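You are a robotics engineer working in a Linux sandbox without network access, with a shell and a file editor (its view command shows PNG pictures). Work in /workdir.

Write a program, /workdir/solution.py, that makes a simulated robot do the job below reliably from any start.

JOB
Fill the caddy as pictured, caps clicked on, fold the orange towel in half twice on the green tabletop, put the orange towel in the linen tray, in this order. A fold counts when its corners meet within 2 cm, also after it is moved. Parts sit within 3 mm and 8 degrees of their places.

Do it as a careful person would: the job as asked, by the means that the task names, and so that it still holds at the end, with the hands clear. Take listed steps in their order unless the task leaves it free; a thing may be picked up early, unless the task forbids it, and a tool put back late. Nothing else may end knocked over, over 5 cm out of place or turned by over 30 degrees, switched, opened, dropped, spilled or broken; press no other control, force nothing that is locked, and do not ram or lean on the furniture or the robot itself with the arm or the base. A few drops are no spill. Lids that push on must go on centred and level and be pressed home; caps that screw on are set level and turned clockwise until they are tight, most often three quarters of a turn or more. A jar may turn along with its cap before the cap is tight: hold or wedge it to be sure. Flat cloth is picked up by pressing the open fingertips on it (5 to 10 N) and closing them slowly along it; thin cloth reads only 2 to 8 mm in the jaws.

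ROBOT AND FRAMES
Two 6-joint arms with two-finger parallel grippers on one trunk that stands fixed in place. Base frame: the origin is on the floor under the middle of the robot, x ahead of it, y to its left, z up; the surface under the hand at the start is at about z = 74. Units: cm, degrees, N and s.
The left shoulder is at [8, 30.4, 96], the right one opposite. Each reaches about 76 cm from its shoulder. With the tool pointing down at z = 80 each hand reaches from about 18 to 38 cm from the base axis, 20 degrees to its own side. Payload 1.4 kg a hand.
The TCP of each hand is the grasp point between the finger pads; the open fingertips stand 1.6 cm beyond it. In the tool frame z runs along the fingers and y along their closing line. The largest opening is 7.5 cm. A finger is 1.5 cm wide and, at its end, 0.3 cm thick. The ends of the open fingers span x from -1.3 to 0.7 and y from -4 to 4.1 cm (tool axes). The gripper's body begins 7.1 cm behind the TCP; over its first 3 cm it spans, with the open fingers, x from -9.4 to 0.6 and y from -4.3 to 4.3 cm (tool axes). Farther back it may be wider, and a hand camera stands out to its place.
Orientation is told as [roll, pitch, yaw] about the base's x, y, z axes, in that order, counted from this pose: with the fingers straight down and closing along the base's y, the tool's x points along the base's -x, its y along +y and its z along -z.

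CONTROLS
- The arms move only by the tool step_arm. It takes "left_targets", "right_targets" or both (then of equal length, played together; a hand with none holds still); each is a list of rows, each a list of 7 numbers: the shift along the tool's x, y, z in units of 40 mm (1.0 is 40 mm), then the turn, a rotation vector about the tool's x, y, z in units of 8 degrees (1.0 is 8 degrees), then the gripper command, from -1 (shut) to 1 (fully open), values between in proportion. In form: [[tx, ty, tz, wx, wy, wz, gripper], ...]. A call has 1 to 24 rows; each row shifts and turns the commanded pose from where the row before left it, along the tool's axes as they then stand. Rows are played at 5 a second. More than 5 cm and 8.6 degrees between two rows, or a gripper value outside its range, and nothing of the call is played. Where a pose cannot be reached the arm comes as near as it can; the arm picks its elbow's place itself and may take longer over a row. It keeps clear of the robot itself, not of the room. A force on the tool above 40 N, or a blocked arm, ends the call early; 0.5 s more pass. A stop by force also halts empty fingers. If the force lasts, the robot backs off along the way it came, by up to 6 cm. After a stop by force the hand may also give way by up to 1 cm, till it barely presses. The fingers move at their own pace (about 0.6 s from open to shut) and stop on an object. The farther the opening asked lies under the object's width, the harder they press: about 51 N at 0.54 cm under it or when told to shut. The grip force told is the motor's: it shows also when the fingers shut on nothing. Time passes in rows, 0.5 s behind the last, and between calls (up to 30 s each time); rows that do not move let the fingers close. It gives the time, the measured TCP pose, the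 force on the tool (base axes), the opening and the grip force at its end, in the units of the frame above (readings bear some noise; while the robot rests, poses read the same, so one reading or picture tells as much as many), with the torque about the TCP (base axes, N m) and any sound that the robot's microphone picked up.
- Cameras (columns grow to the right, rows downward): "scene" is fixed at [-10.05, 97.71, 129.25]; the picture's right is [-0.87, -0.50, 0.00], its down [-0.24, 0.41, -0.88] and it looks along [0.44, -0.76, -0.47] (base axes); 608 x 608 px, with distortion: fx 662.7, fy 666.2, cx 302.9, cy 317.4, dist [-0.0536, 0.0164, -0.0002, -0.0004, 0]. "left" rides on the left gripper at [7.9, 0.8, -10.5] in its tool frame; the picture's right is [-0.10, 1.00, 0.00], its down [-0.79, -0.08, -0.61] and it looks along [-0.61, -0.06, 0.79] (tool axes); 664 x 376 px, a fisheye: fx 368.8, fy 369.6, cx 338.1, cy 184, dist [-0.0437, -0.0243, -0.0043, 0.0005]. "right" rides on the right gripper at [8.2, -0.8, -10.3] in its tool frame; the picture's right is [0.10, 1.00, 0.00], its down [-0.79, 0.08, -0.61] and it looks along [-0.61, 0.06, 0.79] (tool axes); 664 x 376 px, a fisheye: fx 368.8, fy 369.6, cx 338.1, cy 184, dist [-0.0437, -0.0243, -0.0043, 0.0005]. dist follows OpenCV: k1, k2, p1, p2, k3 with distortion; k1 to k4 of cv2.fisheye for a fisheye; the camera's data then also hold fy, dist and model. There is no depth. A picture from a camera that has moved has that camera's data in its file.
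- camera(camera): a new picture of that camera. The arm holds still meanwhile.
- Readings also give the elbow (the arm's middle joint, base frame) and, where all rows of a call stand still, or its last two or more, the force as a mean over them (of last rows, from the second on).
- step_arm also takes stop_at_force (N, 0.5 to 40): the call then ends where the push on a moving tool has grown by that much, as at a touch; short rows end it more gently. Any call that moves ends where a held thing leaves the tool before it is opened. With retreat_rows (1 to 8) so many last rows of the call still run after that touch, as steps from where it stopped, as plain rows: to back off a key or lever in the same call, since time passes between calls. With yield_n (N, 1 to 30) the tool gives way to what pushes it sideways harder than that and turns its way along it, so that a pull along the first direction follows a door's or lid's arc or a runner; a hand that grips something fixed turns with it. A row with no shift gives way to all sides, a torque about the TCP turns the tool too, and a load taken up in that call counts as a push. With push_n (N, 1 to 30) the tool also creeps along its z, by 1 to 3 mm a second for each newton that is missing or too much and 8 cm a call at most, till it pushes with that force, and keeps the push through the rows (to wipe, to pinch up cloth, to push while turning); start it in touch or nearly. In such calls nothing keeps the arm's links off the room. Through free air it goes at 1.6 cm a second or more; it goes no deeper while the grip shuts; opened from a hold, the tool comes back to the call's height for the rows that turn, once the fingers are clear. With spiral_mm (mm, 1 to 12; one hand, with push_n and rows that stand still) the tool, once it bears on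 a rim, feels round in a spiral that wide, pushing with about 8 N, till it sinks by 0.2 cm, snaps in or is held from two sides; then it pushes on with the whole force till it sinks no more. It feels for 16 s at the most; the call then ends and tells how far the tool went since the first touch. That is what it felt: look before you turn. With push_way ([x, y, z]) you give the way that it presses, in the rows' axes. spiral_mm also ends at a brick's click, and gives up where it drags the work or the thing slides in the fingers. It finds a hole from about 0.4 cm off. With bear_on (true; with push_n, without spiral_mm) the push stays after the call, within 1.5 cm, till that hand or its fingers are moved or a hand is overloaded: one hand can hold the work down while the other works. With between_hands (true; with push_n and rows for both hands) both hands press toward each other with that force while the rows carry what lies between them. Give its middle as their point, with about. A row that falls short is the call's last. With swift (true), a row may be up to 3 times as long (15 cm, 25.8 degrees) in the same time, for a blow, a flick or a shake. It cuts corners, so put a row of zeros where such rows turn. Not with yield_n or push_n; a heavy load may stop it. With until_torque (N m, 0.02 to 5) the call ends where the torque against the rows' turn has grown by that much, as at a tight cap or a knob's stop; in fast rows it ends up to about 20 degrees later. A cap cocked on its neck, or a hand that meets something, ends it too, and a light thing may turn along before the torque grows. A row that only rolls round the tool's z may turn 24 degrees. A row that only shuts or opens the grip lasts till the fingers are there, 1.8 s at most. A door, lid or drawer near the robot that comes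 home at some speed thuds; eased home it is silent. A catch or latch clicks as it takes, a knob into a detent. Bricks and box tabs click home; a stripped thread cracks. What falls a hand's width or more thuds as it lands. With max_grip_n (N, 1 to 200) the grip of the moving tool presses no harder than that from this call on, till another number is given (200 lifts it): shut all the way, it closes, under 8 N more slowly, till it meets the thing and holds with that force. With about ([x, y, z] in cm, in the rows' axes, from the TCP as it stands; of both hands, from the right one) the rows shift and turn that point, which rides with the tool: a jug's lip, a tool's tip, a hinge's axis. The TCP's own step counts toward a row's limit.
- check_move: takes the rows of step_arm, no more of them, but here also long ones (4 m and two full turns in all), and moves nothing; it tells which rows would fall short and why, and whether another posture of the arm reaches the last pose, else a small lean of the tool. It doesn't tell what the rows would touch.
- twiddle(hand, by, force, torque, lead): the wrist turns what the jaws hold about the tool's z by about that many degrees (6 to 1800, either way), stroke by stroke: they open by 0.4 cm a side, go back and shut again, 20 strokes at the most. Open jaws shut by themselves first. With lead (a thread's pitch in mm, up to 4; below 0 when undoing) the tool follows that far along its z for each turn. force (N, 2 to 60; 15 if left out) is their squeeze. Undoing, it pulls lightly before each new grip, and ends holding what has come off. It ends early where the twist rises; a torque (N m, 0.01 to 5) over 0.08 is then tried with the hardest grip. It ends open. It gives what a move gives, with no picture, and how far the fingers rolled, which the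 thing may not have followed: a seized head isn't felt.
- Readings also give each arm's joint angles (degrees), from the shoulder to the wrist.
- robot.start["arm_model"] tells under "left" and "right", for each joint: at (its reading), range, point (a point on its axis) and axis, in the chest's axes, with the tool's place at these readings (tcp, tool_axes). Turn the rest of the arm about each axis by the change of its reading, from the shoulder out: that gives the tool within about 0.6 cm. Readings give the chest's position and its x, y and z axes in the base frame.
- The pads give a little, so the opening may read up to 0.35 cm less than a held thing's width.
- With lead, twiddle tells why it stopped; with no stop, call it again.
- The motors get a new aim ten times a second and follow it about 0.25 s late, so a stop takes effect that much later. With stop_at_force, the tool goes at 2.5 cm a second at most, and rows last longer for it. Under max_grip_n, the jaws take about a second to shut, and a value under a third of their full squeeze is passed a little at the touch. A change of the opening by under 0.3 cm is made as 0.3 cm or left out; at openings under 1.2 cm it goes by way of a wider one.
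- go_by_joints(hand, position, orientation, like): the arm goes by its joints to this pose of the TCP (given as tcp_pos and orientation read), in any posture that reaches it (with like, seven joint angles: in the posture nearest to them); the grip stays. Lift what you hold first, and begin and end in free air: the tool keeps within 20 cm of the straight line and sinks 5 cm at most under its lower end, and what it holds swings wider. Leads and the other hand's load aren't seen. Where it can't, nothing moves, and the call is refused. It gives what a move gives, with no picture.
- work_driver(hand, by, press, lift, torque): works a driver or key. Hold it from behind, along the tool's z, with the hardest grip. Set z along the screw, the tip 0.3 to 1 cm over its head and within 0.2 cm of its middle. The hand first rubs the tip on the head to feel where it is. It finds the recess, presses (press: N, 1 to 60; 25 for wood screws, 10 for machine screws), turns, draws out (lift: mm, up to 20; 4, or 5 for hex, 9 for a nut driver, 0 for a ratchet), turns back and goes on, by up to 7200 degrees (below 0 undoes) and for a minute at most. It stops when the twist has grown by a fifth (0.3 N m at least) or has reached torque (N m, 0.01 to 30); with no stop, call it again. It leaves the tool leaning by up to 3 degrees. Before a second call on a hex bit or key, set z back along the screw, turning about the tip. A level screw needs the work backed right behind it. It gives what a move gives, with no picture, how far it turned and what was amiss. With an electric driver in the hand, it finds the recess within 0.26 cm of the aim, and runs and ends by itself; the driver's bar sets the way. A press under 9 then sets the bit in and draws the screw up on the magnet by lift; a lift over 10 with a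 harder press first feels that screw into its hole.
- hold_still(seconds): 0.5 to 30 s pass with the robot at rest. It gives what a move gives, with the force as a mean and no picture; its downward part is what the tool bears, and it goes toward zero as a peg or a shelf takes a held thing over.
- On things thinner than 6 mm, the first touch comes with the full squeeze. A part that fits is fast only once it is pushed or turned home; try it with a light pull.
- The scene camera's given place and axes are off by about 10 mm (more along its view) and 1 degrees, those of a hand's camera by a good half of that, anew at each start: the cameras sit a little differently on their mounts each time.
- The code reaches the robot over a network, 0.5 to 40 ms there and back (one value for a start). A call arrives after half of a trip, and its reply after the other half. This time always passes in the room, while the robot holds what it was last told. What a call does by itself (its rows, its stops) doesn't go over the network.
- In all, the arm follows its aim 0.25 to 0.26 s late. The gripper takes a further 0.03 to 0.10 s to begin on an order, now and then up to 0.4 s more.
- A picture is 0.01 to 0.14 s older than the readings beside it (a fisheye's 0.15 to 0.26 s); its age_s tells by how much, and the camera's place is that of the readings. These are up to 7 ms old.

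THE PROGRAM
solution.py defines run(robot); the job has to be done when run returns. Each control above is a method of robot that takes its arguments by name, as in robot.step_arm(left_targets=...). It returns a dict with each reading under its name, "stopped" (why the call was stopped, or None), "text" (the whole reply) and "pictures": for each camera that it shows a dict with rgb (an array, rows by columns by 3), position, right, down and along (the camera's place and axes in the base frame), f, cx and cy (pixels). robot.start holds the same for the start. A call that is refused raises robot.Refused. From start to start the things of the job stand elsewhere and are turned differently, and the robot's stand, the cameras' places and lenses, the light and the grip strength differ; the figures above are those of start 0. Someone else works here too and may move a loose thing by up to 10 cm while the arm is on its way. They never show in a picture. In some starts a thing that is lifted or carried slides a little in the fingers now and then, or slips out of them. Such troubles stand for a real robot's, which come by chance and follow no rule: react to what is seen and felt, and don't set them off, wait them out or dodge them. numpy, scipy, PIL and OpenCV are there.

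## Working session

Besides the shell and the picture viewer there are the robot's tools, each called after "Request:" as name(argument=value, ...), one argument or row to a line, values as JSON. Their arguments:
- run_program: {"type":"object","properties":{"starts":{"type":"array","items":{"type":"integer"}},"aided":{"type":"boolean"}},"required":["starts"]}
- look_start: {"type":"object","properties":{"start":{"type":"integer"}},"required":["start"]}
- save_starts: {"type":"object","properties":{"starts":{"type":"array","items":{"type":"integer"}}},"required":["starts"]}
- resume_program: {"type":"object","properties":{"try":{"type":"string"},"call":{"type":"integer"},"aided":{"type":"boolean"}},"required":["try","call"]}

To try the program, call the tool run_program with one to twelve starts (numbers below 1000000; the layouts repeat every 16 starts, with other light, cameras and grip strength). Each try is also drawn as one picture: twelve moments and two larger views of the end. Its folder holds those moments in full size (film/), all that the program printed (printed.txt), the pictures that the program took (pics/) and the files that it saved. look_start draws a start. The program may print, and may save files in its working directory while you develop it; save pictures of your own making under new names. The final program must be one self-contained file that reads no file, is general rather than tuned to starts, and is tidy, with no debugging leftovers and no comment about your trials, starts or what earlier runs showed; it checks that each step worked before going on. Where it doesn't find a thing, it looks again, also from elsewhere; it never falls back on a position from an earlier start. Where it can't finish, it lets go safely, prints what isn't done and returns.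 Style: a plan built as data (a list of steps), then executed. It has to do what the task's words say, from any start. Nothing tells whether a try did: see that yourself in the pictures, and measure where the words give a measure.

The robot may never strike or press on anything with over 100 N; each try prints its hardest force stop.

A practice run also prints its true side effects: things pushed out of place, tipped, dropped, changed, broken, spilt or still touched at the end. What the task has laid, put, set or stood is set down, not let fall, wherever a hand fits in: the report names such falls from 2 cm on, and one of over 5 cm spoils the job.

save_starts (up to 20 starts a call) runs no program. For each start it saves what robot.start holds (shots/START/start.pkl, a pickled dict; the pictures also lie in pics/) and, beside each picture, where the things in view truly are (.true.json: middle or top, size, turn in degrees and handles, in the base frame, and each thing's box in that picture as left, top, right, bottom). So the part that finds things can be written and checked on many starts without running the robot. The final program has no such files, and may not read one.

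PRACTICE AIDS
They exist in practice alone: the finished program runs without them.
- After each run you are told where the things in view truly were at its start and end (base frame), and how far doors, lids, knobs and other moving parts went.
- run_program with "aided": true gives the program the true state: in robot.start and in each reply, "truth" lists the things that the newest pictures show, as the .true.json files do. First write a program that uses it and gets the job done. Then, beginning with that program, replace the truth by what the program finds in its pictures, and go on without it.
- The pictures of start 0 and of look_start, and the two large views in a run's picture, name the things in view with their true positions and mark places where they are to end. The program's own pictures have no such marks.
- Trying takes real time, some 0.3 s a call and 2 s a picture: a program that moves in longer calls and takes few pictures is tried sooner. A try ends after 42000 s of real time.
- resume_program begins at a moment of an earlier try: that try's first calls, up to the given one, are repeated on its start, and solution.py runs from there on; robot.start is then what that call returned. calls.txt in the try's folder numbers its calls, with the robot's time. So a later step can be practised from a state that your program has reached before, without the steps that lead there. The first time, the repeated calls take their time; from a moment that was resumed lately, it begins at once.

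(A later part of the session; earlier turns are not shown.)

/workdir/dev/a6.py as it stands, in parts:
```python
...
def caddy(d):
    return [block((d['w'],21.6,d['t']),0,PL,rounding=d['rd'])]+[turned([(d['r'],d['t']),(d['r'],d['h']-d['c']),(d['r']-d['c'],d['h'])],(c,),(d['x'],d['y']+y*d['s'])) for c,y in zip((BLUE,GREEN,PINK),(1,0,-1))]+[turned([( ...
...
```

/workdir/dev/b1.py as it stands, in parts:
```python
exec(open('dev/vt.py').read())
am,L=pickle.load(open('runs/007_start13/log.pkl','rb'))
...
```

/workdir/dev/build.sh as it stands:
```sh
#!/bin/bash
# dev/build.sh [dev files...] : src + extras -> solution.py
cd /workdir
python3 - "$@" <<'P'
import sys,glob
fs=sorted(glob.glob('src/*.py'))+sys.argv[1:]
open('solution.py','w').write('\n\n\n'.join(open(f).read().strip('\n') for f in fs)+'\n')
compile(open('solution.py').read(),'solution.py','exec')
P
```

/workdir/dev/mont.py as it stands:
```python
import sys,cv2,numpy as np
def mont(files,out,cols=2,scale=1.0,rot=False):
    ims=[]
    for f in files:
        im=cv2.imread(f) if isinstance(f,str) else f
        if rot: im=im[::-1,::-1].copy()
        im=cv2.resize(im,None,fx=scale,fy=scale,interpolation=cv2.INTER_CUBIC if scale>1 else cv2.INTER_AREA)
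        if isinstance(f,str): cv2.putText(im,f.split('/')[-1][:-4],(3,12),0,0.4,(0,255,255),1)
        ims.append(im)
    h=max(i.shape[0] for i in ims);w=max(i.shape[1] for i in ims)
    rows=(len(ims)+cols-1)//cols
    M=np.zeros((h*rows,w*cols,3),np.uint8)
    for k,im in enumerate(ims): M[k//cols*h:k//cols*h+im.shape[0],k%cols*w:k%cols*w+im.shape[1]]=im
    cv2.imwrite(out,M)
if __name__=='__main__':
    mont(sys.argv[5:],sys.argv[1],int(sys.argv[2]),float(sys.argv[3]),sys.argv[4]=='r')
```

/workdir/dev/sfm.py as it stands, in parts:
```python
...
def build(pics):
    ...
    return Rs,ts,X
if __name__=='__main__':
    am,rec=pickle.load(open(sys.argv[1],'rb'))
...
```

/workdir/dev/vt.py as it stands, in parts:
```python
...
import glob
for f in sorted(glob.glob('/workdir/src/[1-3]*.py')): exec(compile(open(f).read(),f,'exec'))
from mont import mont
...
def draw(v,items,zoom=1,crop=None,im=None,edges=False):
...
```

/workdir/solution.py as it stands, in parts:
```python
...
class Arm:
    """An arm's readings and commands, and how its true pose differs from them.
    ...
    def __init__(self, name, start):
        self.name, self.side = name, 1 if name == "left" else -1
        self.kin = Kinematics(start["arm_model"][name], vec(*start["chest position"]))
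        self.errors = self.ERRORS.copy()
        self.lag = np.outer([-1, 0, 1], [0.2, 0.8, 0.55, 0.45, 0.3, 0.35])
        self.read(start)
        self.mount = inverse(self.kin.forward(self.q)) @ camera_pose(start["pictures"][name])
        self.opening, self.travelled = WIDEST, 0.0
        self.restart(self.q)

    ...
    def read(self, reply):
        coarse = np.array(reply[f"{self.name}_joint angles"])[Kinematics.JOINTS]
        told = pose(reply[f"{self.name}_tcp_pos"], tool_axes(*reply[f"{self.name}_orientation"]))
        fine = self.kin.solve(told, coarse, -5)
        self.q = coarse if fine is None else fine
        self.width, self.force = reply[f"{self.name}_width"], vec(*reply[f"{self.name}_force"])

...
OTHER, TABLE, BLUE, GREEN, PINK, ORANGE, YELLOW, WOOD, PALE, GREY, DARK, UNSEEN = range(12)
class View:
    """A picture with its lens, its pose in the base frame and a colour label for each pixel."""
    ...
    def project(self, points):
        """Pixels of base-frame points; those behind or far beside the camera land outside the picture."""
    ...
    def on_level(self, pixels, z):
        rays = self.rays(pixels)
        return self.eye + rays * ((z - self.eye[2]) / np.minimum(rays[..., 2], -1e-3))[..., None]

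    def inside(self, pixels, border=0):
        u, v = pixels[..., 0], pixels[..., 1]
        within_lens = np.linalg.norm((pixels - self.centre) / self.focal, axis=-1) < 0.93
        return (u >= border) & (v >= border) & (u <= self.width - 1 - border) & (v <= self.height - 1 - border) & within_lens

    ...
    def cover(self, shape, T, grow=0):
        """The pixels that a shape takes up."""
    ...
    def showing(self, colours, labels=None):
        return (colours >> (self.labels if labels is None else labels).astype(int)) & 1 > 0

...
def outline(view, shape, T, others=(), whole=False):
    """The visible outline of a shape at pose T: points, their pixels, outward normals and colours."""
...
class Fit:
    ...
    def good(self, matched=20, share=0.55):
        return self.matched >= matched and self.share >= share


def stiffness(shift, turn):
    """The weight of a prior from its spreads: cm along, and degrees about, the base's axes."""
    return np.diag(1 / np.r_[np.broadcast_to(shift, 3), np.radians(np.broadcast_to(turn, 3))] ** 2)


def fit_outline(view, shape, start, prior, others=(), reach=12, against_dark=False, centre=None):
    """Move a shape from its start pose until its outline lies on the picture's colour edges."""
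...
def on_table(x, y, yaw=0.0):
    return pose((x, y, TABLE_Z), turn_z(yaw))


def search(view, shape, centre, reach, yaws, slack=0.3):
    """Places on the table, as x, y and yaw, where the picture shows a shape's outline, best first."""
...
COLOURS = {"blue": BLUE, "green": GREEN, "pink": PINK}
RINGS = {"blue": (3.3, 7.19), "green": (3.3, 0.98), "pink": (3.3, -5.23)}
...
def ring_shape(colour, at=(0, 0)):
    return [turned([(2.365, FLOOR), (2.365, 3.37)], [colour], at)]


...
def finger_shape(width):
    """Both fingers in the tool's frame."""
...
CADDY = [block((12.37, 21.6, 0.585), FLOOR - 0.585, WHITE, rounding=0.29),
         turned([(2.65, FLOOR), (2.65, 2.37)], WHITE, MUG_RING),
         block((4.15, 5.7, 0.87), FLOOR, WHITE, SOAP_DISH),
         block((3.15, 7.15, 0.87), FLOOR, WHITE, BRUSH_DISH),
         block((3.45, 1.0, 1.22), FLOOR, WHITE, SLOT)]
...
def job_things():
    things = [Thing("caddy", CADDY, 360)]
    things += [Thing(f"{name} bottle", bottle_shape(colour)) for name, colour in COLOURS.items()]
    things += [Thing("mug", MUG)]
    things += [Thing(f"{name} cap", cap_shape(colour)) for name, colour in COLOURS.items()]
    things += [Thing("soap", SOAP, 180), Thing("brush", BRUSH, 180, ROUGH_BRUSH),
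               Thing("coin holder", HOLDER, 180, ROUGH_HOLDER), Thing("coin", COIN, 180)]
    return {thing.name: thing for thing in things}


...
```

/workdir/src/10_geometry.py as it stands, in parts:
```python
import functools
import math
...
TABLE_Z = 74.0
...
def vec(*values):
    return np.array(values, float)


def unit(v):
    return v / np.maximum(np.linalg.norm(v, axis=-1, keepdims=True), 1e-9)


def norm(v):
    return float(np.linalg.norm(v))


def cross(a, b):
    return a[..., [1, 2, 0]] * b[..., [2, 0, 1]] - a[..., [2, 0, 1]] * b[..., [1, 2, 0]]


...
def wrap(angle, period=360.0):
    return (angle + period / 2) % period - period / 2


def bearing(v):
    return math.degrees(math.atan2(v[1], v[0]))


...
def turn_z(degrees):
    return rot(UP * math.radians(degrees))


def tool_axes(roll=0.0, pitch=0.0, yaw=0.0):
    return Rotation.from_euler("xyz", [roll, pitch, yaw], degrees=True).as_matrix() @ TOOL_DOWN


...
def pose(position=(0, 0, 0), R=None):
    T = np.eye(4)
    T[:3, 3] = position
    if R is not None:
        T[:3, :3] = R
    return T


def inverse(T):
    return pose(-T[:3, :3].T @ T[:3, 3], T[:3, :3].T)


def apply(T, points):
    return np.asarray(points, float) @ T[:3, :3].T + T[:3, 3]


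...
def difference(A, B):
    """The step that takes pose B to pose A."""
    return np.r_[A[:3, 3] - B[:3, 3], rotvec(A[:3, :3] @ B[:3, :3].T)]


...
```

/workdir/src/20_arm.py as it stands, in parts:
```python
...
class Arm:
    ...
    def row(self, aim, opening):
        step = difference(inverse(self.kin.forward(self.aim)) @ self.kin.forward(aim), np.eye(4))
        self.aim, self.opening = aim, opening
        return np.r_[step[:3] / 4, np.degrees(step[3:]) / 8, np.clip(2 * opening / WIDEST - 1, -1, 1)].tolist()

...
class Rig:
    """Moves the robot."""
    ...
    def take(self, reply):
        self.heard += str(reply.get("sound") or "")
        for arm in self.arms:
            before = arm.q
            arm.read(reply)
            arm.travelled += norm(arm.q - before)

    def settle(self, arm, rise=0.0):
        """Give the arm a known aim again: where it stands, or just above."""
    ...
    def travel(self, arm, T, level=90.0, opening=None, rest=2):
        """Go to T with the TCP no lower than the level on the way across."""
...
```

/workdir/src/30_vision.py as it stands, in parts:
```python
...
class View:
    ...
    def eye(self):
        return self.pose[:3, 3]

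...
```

```bash
cd /workdir && head -9 runs/009_start16/printed.txt; cp runs/009_start16/log.pkl v/survey16.pkl; cat > dev/e8.py <<'E'
import time,pickle
np.set_printoptions(suppress=True,linewidth=250,precision=2)
def run(robot):
    rig=Rig(robot);l,r=rig.arms
    rig.settle(l)
    T=pose((48,30,92),tool_axes(0,-20,0));rig.travel(l,T,94)
    def to(aim,n=1,rest=0):
        a0=l.aim.copy();rig.take(robot.step_arm(left_targets=[l.row(a0+(aim-a0)*min(1,(k+1)/n),7.5) for k in range(n+rest)]))
    for j in (3,1,2,4,0):
        base=l.aim.copy();out=[]
        to(base-2*np.eye(6)[j],2);q0=l.q.copy();a0=l.aim.copy()
        seq=list(np.arange(1,17)*0.125)+list(2-np.arange(1,17)*0.125)
        if j==1: seq=[x*1.4 for x in seq]
        for d in seq:
            to(a0+d*np.eye(6)[j]);out.append(l.q-q0)
        out=np.array(out);print('J',j+1,'lag0',(a0-q0)[j],out[:,j],'others',np.abs(np.delete(out,j,1)).max(0))
        to(base,2)
    for j in (3,1,2):
      for n in (1,3):
        o=[]
        for d in (1.5,.3,.3,.5,1,2,-2.5,-.3,-.3,-.5,-1,-1):
            to(l.aim+d*np.eye(6)[j],n);o.append((l.aim-l.q)[j])
        print('J',j+1,'rows',n,np.array(o))
    for k in range(3):
        to(l.aim+vec(0,1,0,1,0,0));a=l.aim-l.q;to(l.aim,1,1);b=l.aim-l.q;rig.take(robot.hold_still(seconds=3));print(a,b,l.aim-l.q)
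E
dev/build.sh dev/e8.py
```

```text
right [0.17 0.01 0.23] [ 0.38  0.58  0.29 -0.98 -0.31 -0.42] [ 1  1 -1 -1 -1 -1]
right [-0.37  0.05  0.06] [-0.47 -0.66  0.46 -0.16  0.58  0.13] [-1 -1  1  1  1  1]
right [-0.01 -0.2   0.22] [-0.18 -0.42  0.77 -0.71 -0.56 -0.16] [-1 -1  1 -1 -1 -1]
left [-0.16 -0.13  0.06] [-0.08  1.12 -0.82 -0.52 -0.37  0.23] [ 1  1 -1 -1 -1  1]
left [ 0.18 -0.17 -0.04] [-0.72 -0.87  0.54  0.53 -0.3  -0.74] [-1 -1  1  1 -1 -1]
left [ 0.04 -0.04 -0.21] [ 0.41  0.23 -0.58  0.62  0.68  0.62] [ 1  1 -1  1  1  1]
left [-0.38  0.22  0.11] [-0.35  0.75 -1.01  0.13 -0.05 -0.64] [-1  1 -1  1  1 -1]
left [0.23 0.03 0.14] [-0.27 -0.85  0.94 -0.25 -0.41  0.69] [-1 -1  1 -1 -1  1]
   (0, 0, 0) 0 [ 0.06  0.01 -0.2 ] [-0.03 -0.07  0.13] [-0.28  0.25  0.81 -0.9  -0.41 -0.31] [-1  1  1 -1 -1 -1]
```

Request:
run_program(
  starts=[17],
  aided=true,
)

```text
start 17: the program ran to its end; ended at 219 s after 253 calls; force stops 0; side effects: none; picture: runs/010_start17/film.png
truly, at the start (base frame, cm): shampoo bottle middle [27.7, 36.4, 79.1], turned -49.0 degrees; shower gel bottle middle [40.7, 53.7, 79.1], turned 42.0 degrees; conditioner bottle middle [29.2, 44.8, 79.1], turned -96.0 degrees; tooth mug middle [33.3, 10.9, 77.5], turned 109.0 degrees; guest soap middle [22.0, 43.4, 75.1], turned -174.0 degrees; small nail brush middle [29.0, 56.2, 75.2], turned 31.0 degrees; shower coin middle [32.6, 27.6, 75.8], turned -115.0 degrees; blue bottle cap middle [22.4, 11.2, 75.0], turned 5.0 degrees; green bottle cap middle [38.9, 43.5, 75.0], turned 108.0 degrees; pink bottle cap middle [54.0, 18.7, 75.0], turned -25.0 degrees; orange towel middle [41.3, -12.2, 76.1], its own corners [[37.8, -7.5, 74.2], [52.2, -15.1, 74.3], [48.3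, -23.4, 74.8], [29.3, -4.9, 74.3]], 26% lying open; green tabletop top [52.0, -1.0, 74.0], turned 90.0 degrees; kit basket top [41.0, -38.6, 74.4], turned -108.0 degrees; token holder middle [32.8, 27.5, 74.7], turned -115.0 degrees; shower caddy middle [50.0, 36.5, 75.7], turned -90.0 degrees
truly, at the end (base frame, cm): shampoo bottle middle [27.7, 36.4, 79.1], turned -49.0 degrees; shower gel bottle middle [40.7, 53.7, 79.1], turned 42.0 degrees; conditioner bottle middle [29.2, 44.8, 79.1], turned -96.0 degrees; tooth mug middle [33.3, 10.9, 77.5], turned 109.0 degrees; guest soap middle [22.0, 43.4, 75.1], turned -174.0 degrees; small nail brush middle [29.0, 56.2, 75.2], turned 31.0 degrees; shower coin middle [32.6, 27.6, 75.8], turned -115.0 degrees; blue bottle cap middle [22.4, 11.2, 75.0], turned 5.0 degrees; green bottle cap middle [38.9, 43.5, 75.0], turned 108.0 degrees; pink bottle cap middle [54.0, 18.7, 75.0], turned -25.0 degrees; orange towel middle [41.3, -12.2, 76.1], its own corners [[37.8, -7.5, 74.2], [52.2, -15.1, 74.3], [48.3, -23.4, 74.8], [29.3, -4.9, 74.3]], 26% lying open; green tabletop top [52.0, -1.0, 74.0], turned 90.0 degrees; kit basket top [41.0, -38.6, 74.4], turned -108.0 degrees; shower caddy middle [50.0, 36.5, 75.7], turned -90.0 degrees; token holder middle [32.8, 27.5, 74.7], turned -115.0 degrees; leaflet middle [73.2, 32.5, 87.3], turned -85.0 degrees
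J 4 lag0 -0.4392803328319701 [-0.16 -0.14  0.04  0.04 -0.05  0.08 -0.09  0.49  0.47  0.45  0.47  0.47  0.92  0.9   0.9   0.9   0.9   0.88  0.86  1.02  0.95  0.95  0.95  0.93  0.93  0.33  0.44  0.3   0.3   0.22  0.11  0.15] others [0.11 0.38 0.33 0.13 0.08]
J 2 lag0 -0.6453159038068108 [0.03 0.03 0.04 0.03 0.1  0.02 0.11 0.11 0.11 0.56 0.56 0.56 1.09 1.17 1.25 1.23 1.23 1.23 1.25 1.25 1.25 1.27 1.21 1.21 1.21 1.2  1.2  1.2  0.47 0.45 0.47 0.44] others [0.17 0.14 0.22 0.11 0.09]
J 3 lag0 -0.38378348338289925 [ 0.03  0.05  0.1   0.07  0.08  0.37  0.27  0.7   0.68  1.01  0.99  1.23  1.23  1.47  1.41  1.53  1.55  1.49  1.44  1.41  1.43  1.03  1.    0.88  0.83  0.69  0.57  0.64 -0.04 -0.02 -0.   -0.04] others [0.19 0.18 0.39 0.04 0.08]
J 5 lag0 -0.45990576745869305 [-0.01 -0.04 -0.02 -0.02 -0.03  0.18  0.18  0.17  0.17  0.37  0.26  0.26  0.86  0.87  0.84  0.84  0.84  0.86  0.86  0.86  0.75  0.75  0.74  0.76  0.65  0.49  0.49  0.46  0.19  0.19  0.17 -0.13] others [0.18 0.08 0.17 0.3  0.17]
J 1 lag0 -0.27488004932752963 [ 0.15  0.08  0.17  0.21  0.27  0.34  0.43  0.63  0.68  0.82  0.81  0.82  0.87  1.13  1.33  1.47  1.47  1.44  1.27  1.16  1.14  1.1   1.02  1.01  0.78  0.71  0.61  0.52  0.38  0.33  0.12 -0.05] others [0.1  0.19 0.09 0.51 0.19]
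J 4 rows 1 [ 0.38  0.57  0.79  0.76  0.77  0.36 -0.53 -0.83 -0.37 -0.7  -0.68 -0.56]
J 4 rows 3 [ 0.88  0.61  0.15  0.65  0.6   0.79 -0.19 -0.47 -0.68 -0.34 -0.65 -0.25]
J 2 rows 1 [ 0.7   0.7   0.64  0.8   0.62  0.3  -1.47 -0.93 -1.31 -1.38 -0.65 -0.99]
J 2 rows 3 [ 0.49  0.51  0.83  0.81  0.75  0.61 -1.43 -1.34 -1.06 -0.99 -1.23 -1.26]
J 3 rows 1 [ 0.15  0.16  0.23  0.15  0.05  0.21 -0.16 -0.14 -0.23 -0.06 -0.8  -0.27]
J 3 rows 3 [ 0.45  0.28  0.45  0.6   0.26  0.33 -0.5  -0.27 -0.4  -0.43 -0.37 -0.45]
[ 0.09  0.39 -0.33  0.26 -0.13 -0.03] [ 0.03  0.39 -0.33  0.26 -0.21 -0.  ] [ 0.03  0.39 -0.33  0.26 -0.21 -0.  ]
[ 0.14  0.6  -0.27  0.39 -0.22  0.01] [ 0.03  0.51 -0.19  0.2  -0.23  0.  ] [ 0.03  0.51 -0.19  0.2  -0.23  0.  ]
[ 0.03  0.3   0.05  0.17 -0.24  0.  ] [ 0.03  0.32  0.02  0.18 -0.24  0.  ] [ 0.03  0.32  0.02  0.18 -0.24  0.  ]
```

```bash
cd /workdir
cat > src/40_scene.py <<'E'
# ---------------------------------------------------------------- where things are

class Scene:
    """A Kalman filter over both arms' errors and the spots of the things on the table."""

    def __init__(self, rig):
        self.rig, self.things = rig, job_things()
        self.caddy = self.things["caddy"]
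        size = len(Arm.ERRORS)
        self.mean = np.r_[Arm.ERRORS, Arm.ERRORS, np.zeros(3 * len(self.things))]
        self.cov = np.diag(np.r_[Arm.SPREADS, Arm.SPREADS, np.ones(3 * len(self.things))] ** 2)
        for i, arm in enumerate(rig.arms):
            arm.index, arm.errors = np.arange(size) + i * size, self.mean[i * size:(i + 1) * size]
        for i, thing in enumerate(self.things.values()):
            first = 2 * size + 3 * i
            thing.index, thing.spot = np.arange(3) + first, self.mean[first:first + 3]

    def look(self, arm):
        """A new picture from a hand's camera, with that hand's fingers masked."""
        view = View(self.rig.robot.camera(camera=arm.name)["pictures"][arm.name])
        local, kept = arm.index[15:], math.exp(-arm.travelled / 45)
        self.mean[local] *= kept
        self.cov[local] *= kept
        self.cov[:, local] *= kept
        self.cov[local, local] += (1 - kept ** 2) * Arm.SPREADS[15:] ** 2
        view.arm, view.pose, arm.travelled = arm, arm.camera(), 0.0
        fingers = finger_shape(round(max(arm.width, 0.0), 2))
        if arm.width > 3 and not self.held_by(arm):
            self.measure_fingers(view, fingers)
        view.labels[view.cover(fingers, arm.pose(), 5) & view.showing(1 << DARK | 1 << GREY)] = UNSEEN
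        view.labels[view.cover(fingers, arm.pose(), 1)] = UNSEEN
        return view

    def held_by(self, arm):
        return [thing for thing in self.things.values() if thing.holder is arm]

    def rates(self, view, where, index):
        """How the pose at which something appears in a picture changes with the state."""
        H, seen = np.zeros((6, len(self.mean))), where()
        for i in np.r_[view.arm.index, index].astype(int):
            self.mean[i] += 0.01
            H[:, i] = difference(view.pose @ inverse(view.arm.camera()) @ where(), seen) / 0.01
            self.mean[i] -= 0.01
        return H

    def correct(self, view, H, spread, step, information):
        """Take in a fitted pose, which lies a step from the expected one."""
        prior = np.linalg.inv(spread)
        gain = self.cov @ H.T @ prior
        self.mean += gain @ step
        self.cov -= gain @ (spread - np.linalg.inv(prior + information)) @ gain.T
        view.pose = view.arm.camera()

    def measure_fingers(self, view, fingers):
        tool, H = view.arm.pose(), self.rates(view, view.arm.pose, [])
        spread = H @ self.cov @ H.T + np.linalg.inv(stiffness(0.12, 0.5))
        reach = 40 if spread[0, 0] > 0.1 else 10
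        fit = fit_outline(view, fingers, tool, np.linalg.inv(spread), reach=reach, against_dark=True)
        if fit.good(35, 0.5):
            self.correct(view, H, spread, difference(fit.pose, tool), fit.information)

    def spread_of(self, view, thing):
        """The rates of a thing's apparent pose, and its covariance."""
        base = thing
        while isinstance(base.holder, Thing):
            base = base.holder
        H = self.rates(view, thing.pose, base.index)
        sight, size = thing.pose()[:3, 3] - view.eye, 2 * max(piece.radius for piece in thing.shape)
        noise = np.linalg.inv(stiffness(0.03, 0.25 + 5 / size) if base is thing else stiffness(0.15, 2.5))
        noise[:3, :3] += np.outer(sight, sight) * (0.004 + 0.001 * norm(sight) / size) ** 2
        return H, H @ self.cov @ H.T + noise

    def around(self, view, thing):
        """The other things that may hide a part of this one."""
        middle = apply(thing.pose(), (0, 0, thing.height / 2))
        reach = max(piece.radius for piece in thing.shape) + 7
        return [(other.shape, other.pose()) for other in self.things.values() if other.found and other is not thing
                and norm(cross(other.pose()[:3, 3] - middle, unit(middle - view.eye))) < reach + 6 * (other is self.caddy)]

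    def forget(self, thing, spot, shift=3.0, turn=15.0):
        """Start a thing's spot afresh."""
        thing.spot[:] = spot
        self.cov[thing.index] = self.cov[:, thing.index] = 0
        self.cov[thing.index, thing.index] = vec(shift, shift, turn) ** 2

    def measure(self, view, thing, start=None, share=0.6):
        """Fit a thing's outline from where it is expected, or from another start. Returns the fit, if it is sound."""
        expected = thing.pose()
        if not view.inside(view.project(apply(expected, (0, 0, thing.height / 2))), -25 - 150 * (thing is self.caddy)):
            return None
        H, spread = self.spread_of(view, thing)
        prior, others = np.linalg.inv(spread), self.around(view, thing)
        fit = fit_outline(view, thing.shape, expected if start is None else start, prior, others,
                          reach=10, centre=expected)
        step = difference(fit.pose, expected)
        inner = view.cover(thing.shape, fit.pose, -2) & (view.labels != UNSEEN)
        for shape, place in others:
            if norm(place[:3, 3] - view.eye) < norm(expected[:3, 3] - view.eye) + 4 and shape is not CADDY:
                inner &= ~view.cover(shape, place)
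        filled = view.showing(thing.colours)[inner].sum() / max(inner.sum(), 1)
        enough = 0.4 * len(outline(view, thing.shape, fit.pose, others, whole=True)[0])
        if not fit.good(max(12, min(enough, 110)), share) or filled < 0.7 or step @ prior @ step > 40:
            return None
        self.correct(view, H, spread, step, fit.information)
        return fit

    def find(self, view, thing, reach=60.0):
        """Look for a loose thing: where it is expected, then all round. A thing that was moved gets a new spot."""
        if thing.found and self.measure(view, thing, share=0.7):
            return True
        was_found, old = thing.found, (self.mean.copy(), self.cov.copy())
        centre = thing.spot.copy() if was_found else view.on_level(view.centre, TABLE_Z)
        for spot in self.candidates(view, thing, centre, reach if was_found else 45):
            spot[2] = thing.spot[2] + wrap(spot[2] - thing.spot[2], thing.period or 1e-6)
            if was_found and self.measure(view, thing, on_table(*spot)):
                return True
            self.forget(thing, spot)
            if self.measure(view, thing, share=0.68):
                thing.found = True
                return True
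            self.mean[:], self.cov = old[0], old[1].copy()
        return False

    def candidates(self, view, thing, centre, reach):
        if thing is not self.caddy:
            yaws = np.arange(0, thing.period or 1, 10)
            return [spot for spot in search(view, thing.rough, centre, reach, yaws) if self.may_lie_at(spot)]
        rings = [(vec(*RINGS[name]), spot[:2]) for name, colour in COLOURS.items()
                 for spot in search(view, ring_shape(colour), centre, reach + 8, [0], 0.4)]
        pairs = []
        for (a, seen_a), (b, seen_b) in itertools.combinations(rings, 2):
            if norm(a - b) > 1 and abs(norm(seen_a - seen_b) / norm(a - b) - 1) < 0.17:
                yaw = bearing(seen_a - seen_b) - bearing(a - b)
                pairs.append((-norm(a - b), vec(*((seen_a + seen_b) / 2 - turn_z(yaw)[:2, :2] @ (a + b) / 2), yaw)))
        return [spot for _, spot in sorted(pairs, key=lambda pair: pair[0])][:5]

    def may_lie_at(self, spot):
        """Loose things lie between the robot and the picture board, whose drawings are not to be taken for them."""
        return spot[0] > 12 and self.caddy.found and apply(inverse(self.caddy.pose()), (*spot[:2], TABLE_Z))[0] < 8.5

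    def survey(self, view, wanted=None):
        """Find or refresh all loose things in a picture, the larger ones first, masking each that is accounted for."""
        loose = [thing for thing in self.things.values() if thing.name != "coin" and not isinstance(thing.holder, Arm)]
        seen = set()
        for thing in loose:
            if thing.holder is None:
                if self.find(view, thing, 13.0 if thing is wanted else 4.0):
                    seen.add(thing)
            if thing.found:
                view.labels[view.cover(thing.shape, thing.pose(), 2) & view.showing(thing.colours)] = UNSEEN
        return seen
E
sed -i 's/^import functools$/import functools\nimport itertools/' src/10_geometry.py
sed -i "s#src/\[1-3\]\*.py#src/[1-8]*.py#" dev/vt.py
cat > dev/b2.py <<'E'
exec(open('dev/vt.py').read())
NAMES={'caddy':'shower caddy','blue bottle':'shampoo bottle','green bottle':'shower gel bottle','pink bottle':'conditioner bottle','mug':'tooth mug','blue cap':'blue bottle cap','green cap':'green bottle cap','pink cap':'pink bottle cap','soap':'guest soap','brush':'small nail brush','coin holder':'token holder','coin':'shower coin'}
class Fake:
    def __init__(s,start): s.start=start
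    def camera(s,camera): return s.p
def replay(fn,show=None,order=None):
    start,L=pickle.load(open(fn,'rb'));rb=Fake(start);rig=Rig(rb);sc=Scene(rig);tr={};ims=[]
    for p in [start]+L:
        for t in p.get('truth',[]): tr[t['name']]=t
    for p in ([L[i] for i in order] if order else L):
        arm=rig.left if p['arm']=='left' else rig.right;st=p['state'];arm.travelled=norm(arm.q-st['q']);arm.q,arm.way,arm.width=st['q'],st['way'],st['width'];rb.p=p
        t0=time.time();v=sc.look(arm);seen=sc.survey(v)
        print(arm.name,'%.1fs'%(time.time()-t0),' '.join('%s%s'%(t.name,np.r_[t.spot[:2]-tr[NAMES[t.name]]['centre'][:2],[wrap(t.spot[2]-tr[NAMES[t.name]]['yaw']-(0 if t.name=='soap' and 0 else 90),180)] if t.period else []].round(1).tolist()) for t in sc.things.values() if t in seen and NAMES[t.name] in tr))
        ims.append(draw(v,[(t.shape,t.pose()) for t in sc.things.values() if t.found]))
    print('missing',[t.name for t in sc.things.values() if not t.found],'\nerr',rig.left.errors[:15],'\n',rig.right.errors[:15])
    if show: mont(ims,show,2,1)
    return sc
if __name__=='__main__': replay(sys.argv[1],'v/a.png',[3,4,5,6,7,0])
E
python3 dev/b2.py v/survey16.pkl
```

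```text
left 2.3s caddy[0.2, -0.6, -4.4] green cap[-1.2, -0.6] soap[1.2, 0.0, -4.9]
left 1.1s caddy[-1.0, -0.6, -0.8] green bottle[-1.3, -0.8] blue cap[-1.5, -0.6] green cap[-1.3, -0.8] pink cap[-1.2, -0.5] soap[-0.9, -0.5, -1.3] coin holder[-1.3, -0.6, -0.3]
left 0.8s caddy[-0.9, -0.7, -0.7] green bottle[-1.2, -0.8] pink bottle[-1.2, -0.4] mug[-1.0, -0.5] blue cap[-1.3, -0.6] green cap[-1.2, -0.8] pink cap[-1.1, -0.5] soap[-0.9, -0.6, -1.3] brush[-0.8, -0.5, -0.2] coin holder[-1.2, -0.6, -0.3]
left 0.4s caddy[-1.0, -0.8, -0.9] green bottle[-1.3, -0.9] blue cap[-1.5, -0.7] green cap[-1.3, -1.0]
left 0.5s caddy[-1.0, -0.9, -1.1] green cap[-1.3, -1.1] pink cap[-1.1, -0.6] soap[-0.8, -0.7, -1.7] brush[-0.8, -0.6, -0.7] coin holder[-1.3, -0.7, -0.6]
right 0.5s brush[-3.7, -3.5, 63.4]
missing ['blue bottle', 'coin'] 
err [-0.67  0.15  0.02 -0.42 -0.7   0.16  0.46  0.08 -0.36  3.23 -0.91  3.47  0.01  0.05  0.45] 
 [ 0.12 -0.34 -0.44 -0.22 -0.72 -0.25  0.01  0.23  0.18  0.46  0.58 -0.03  0.04  0.07  0.45]
```

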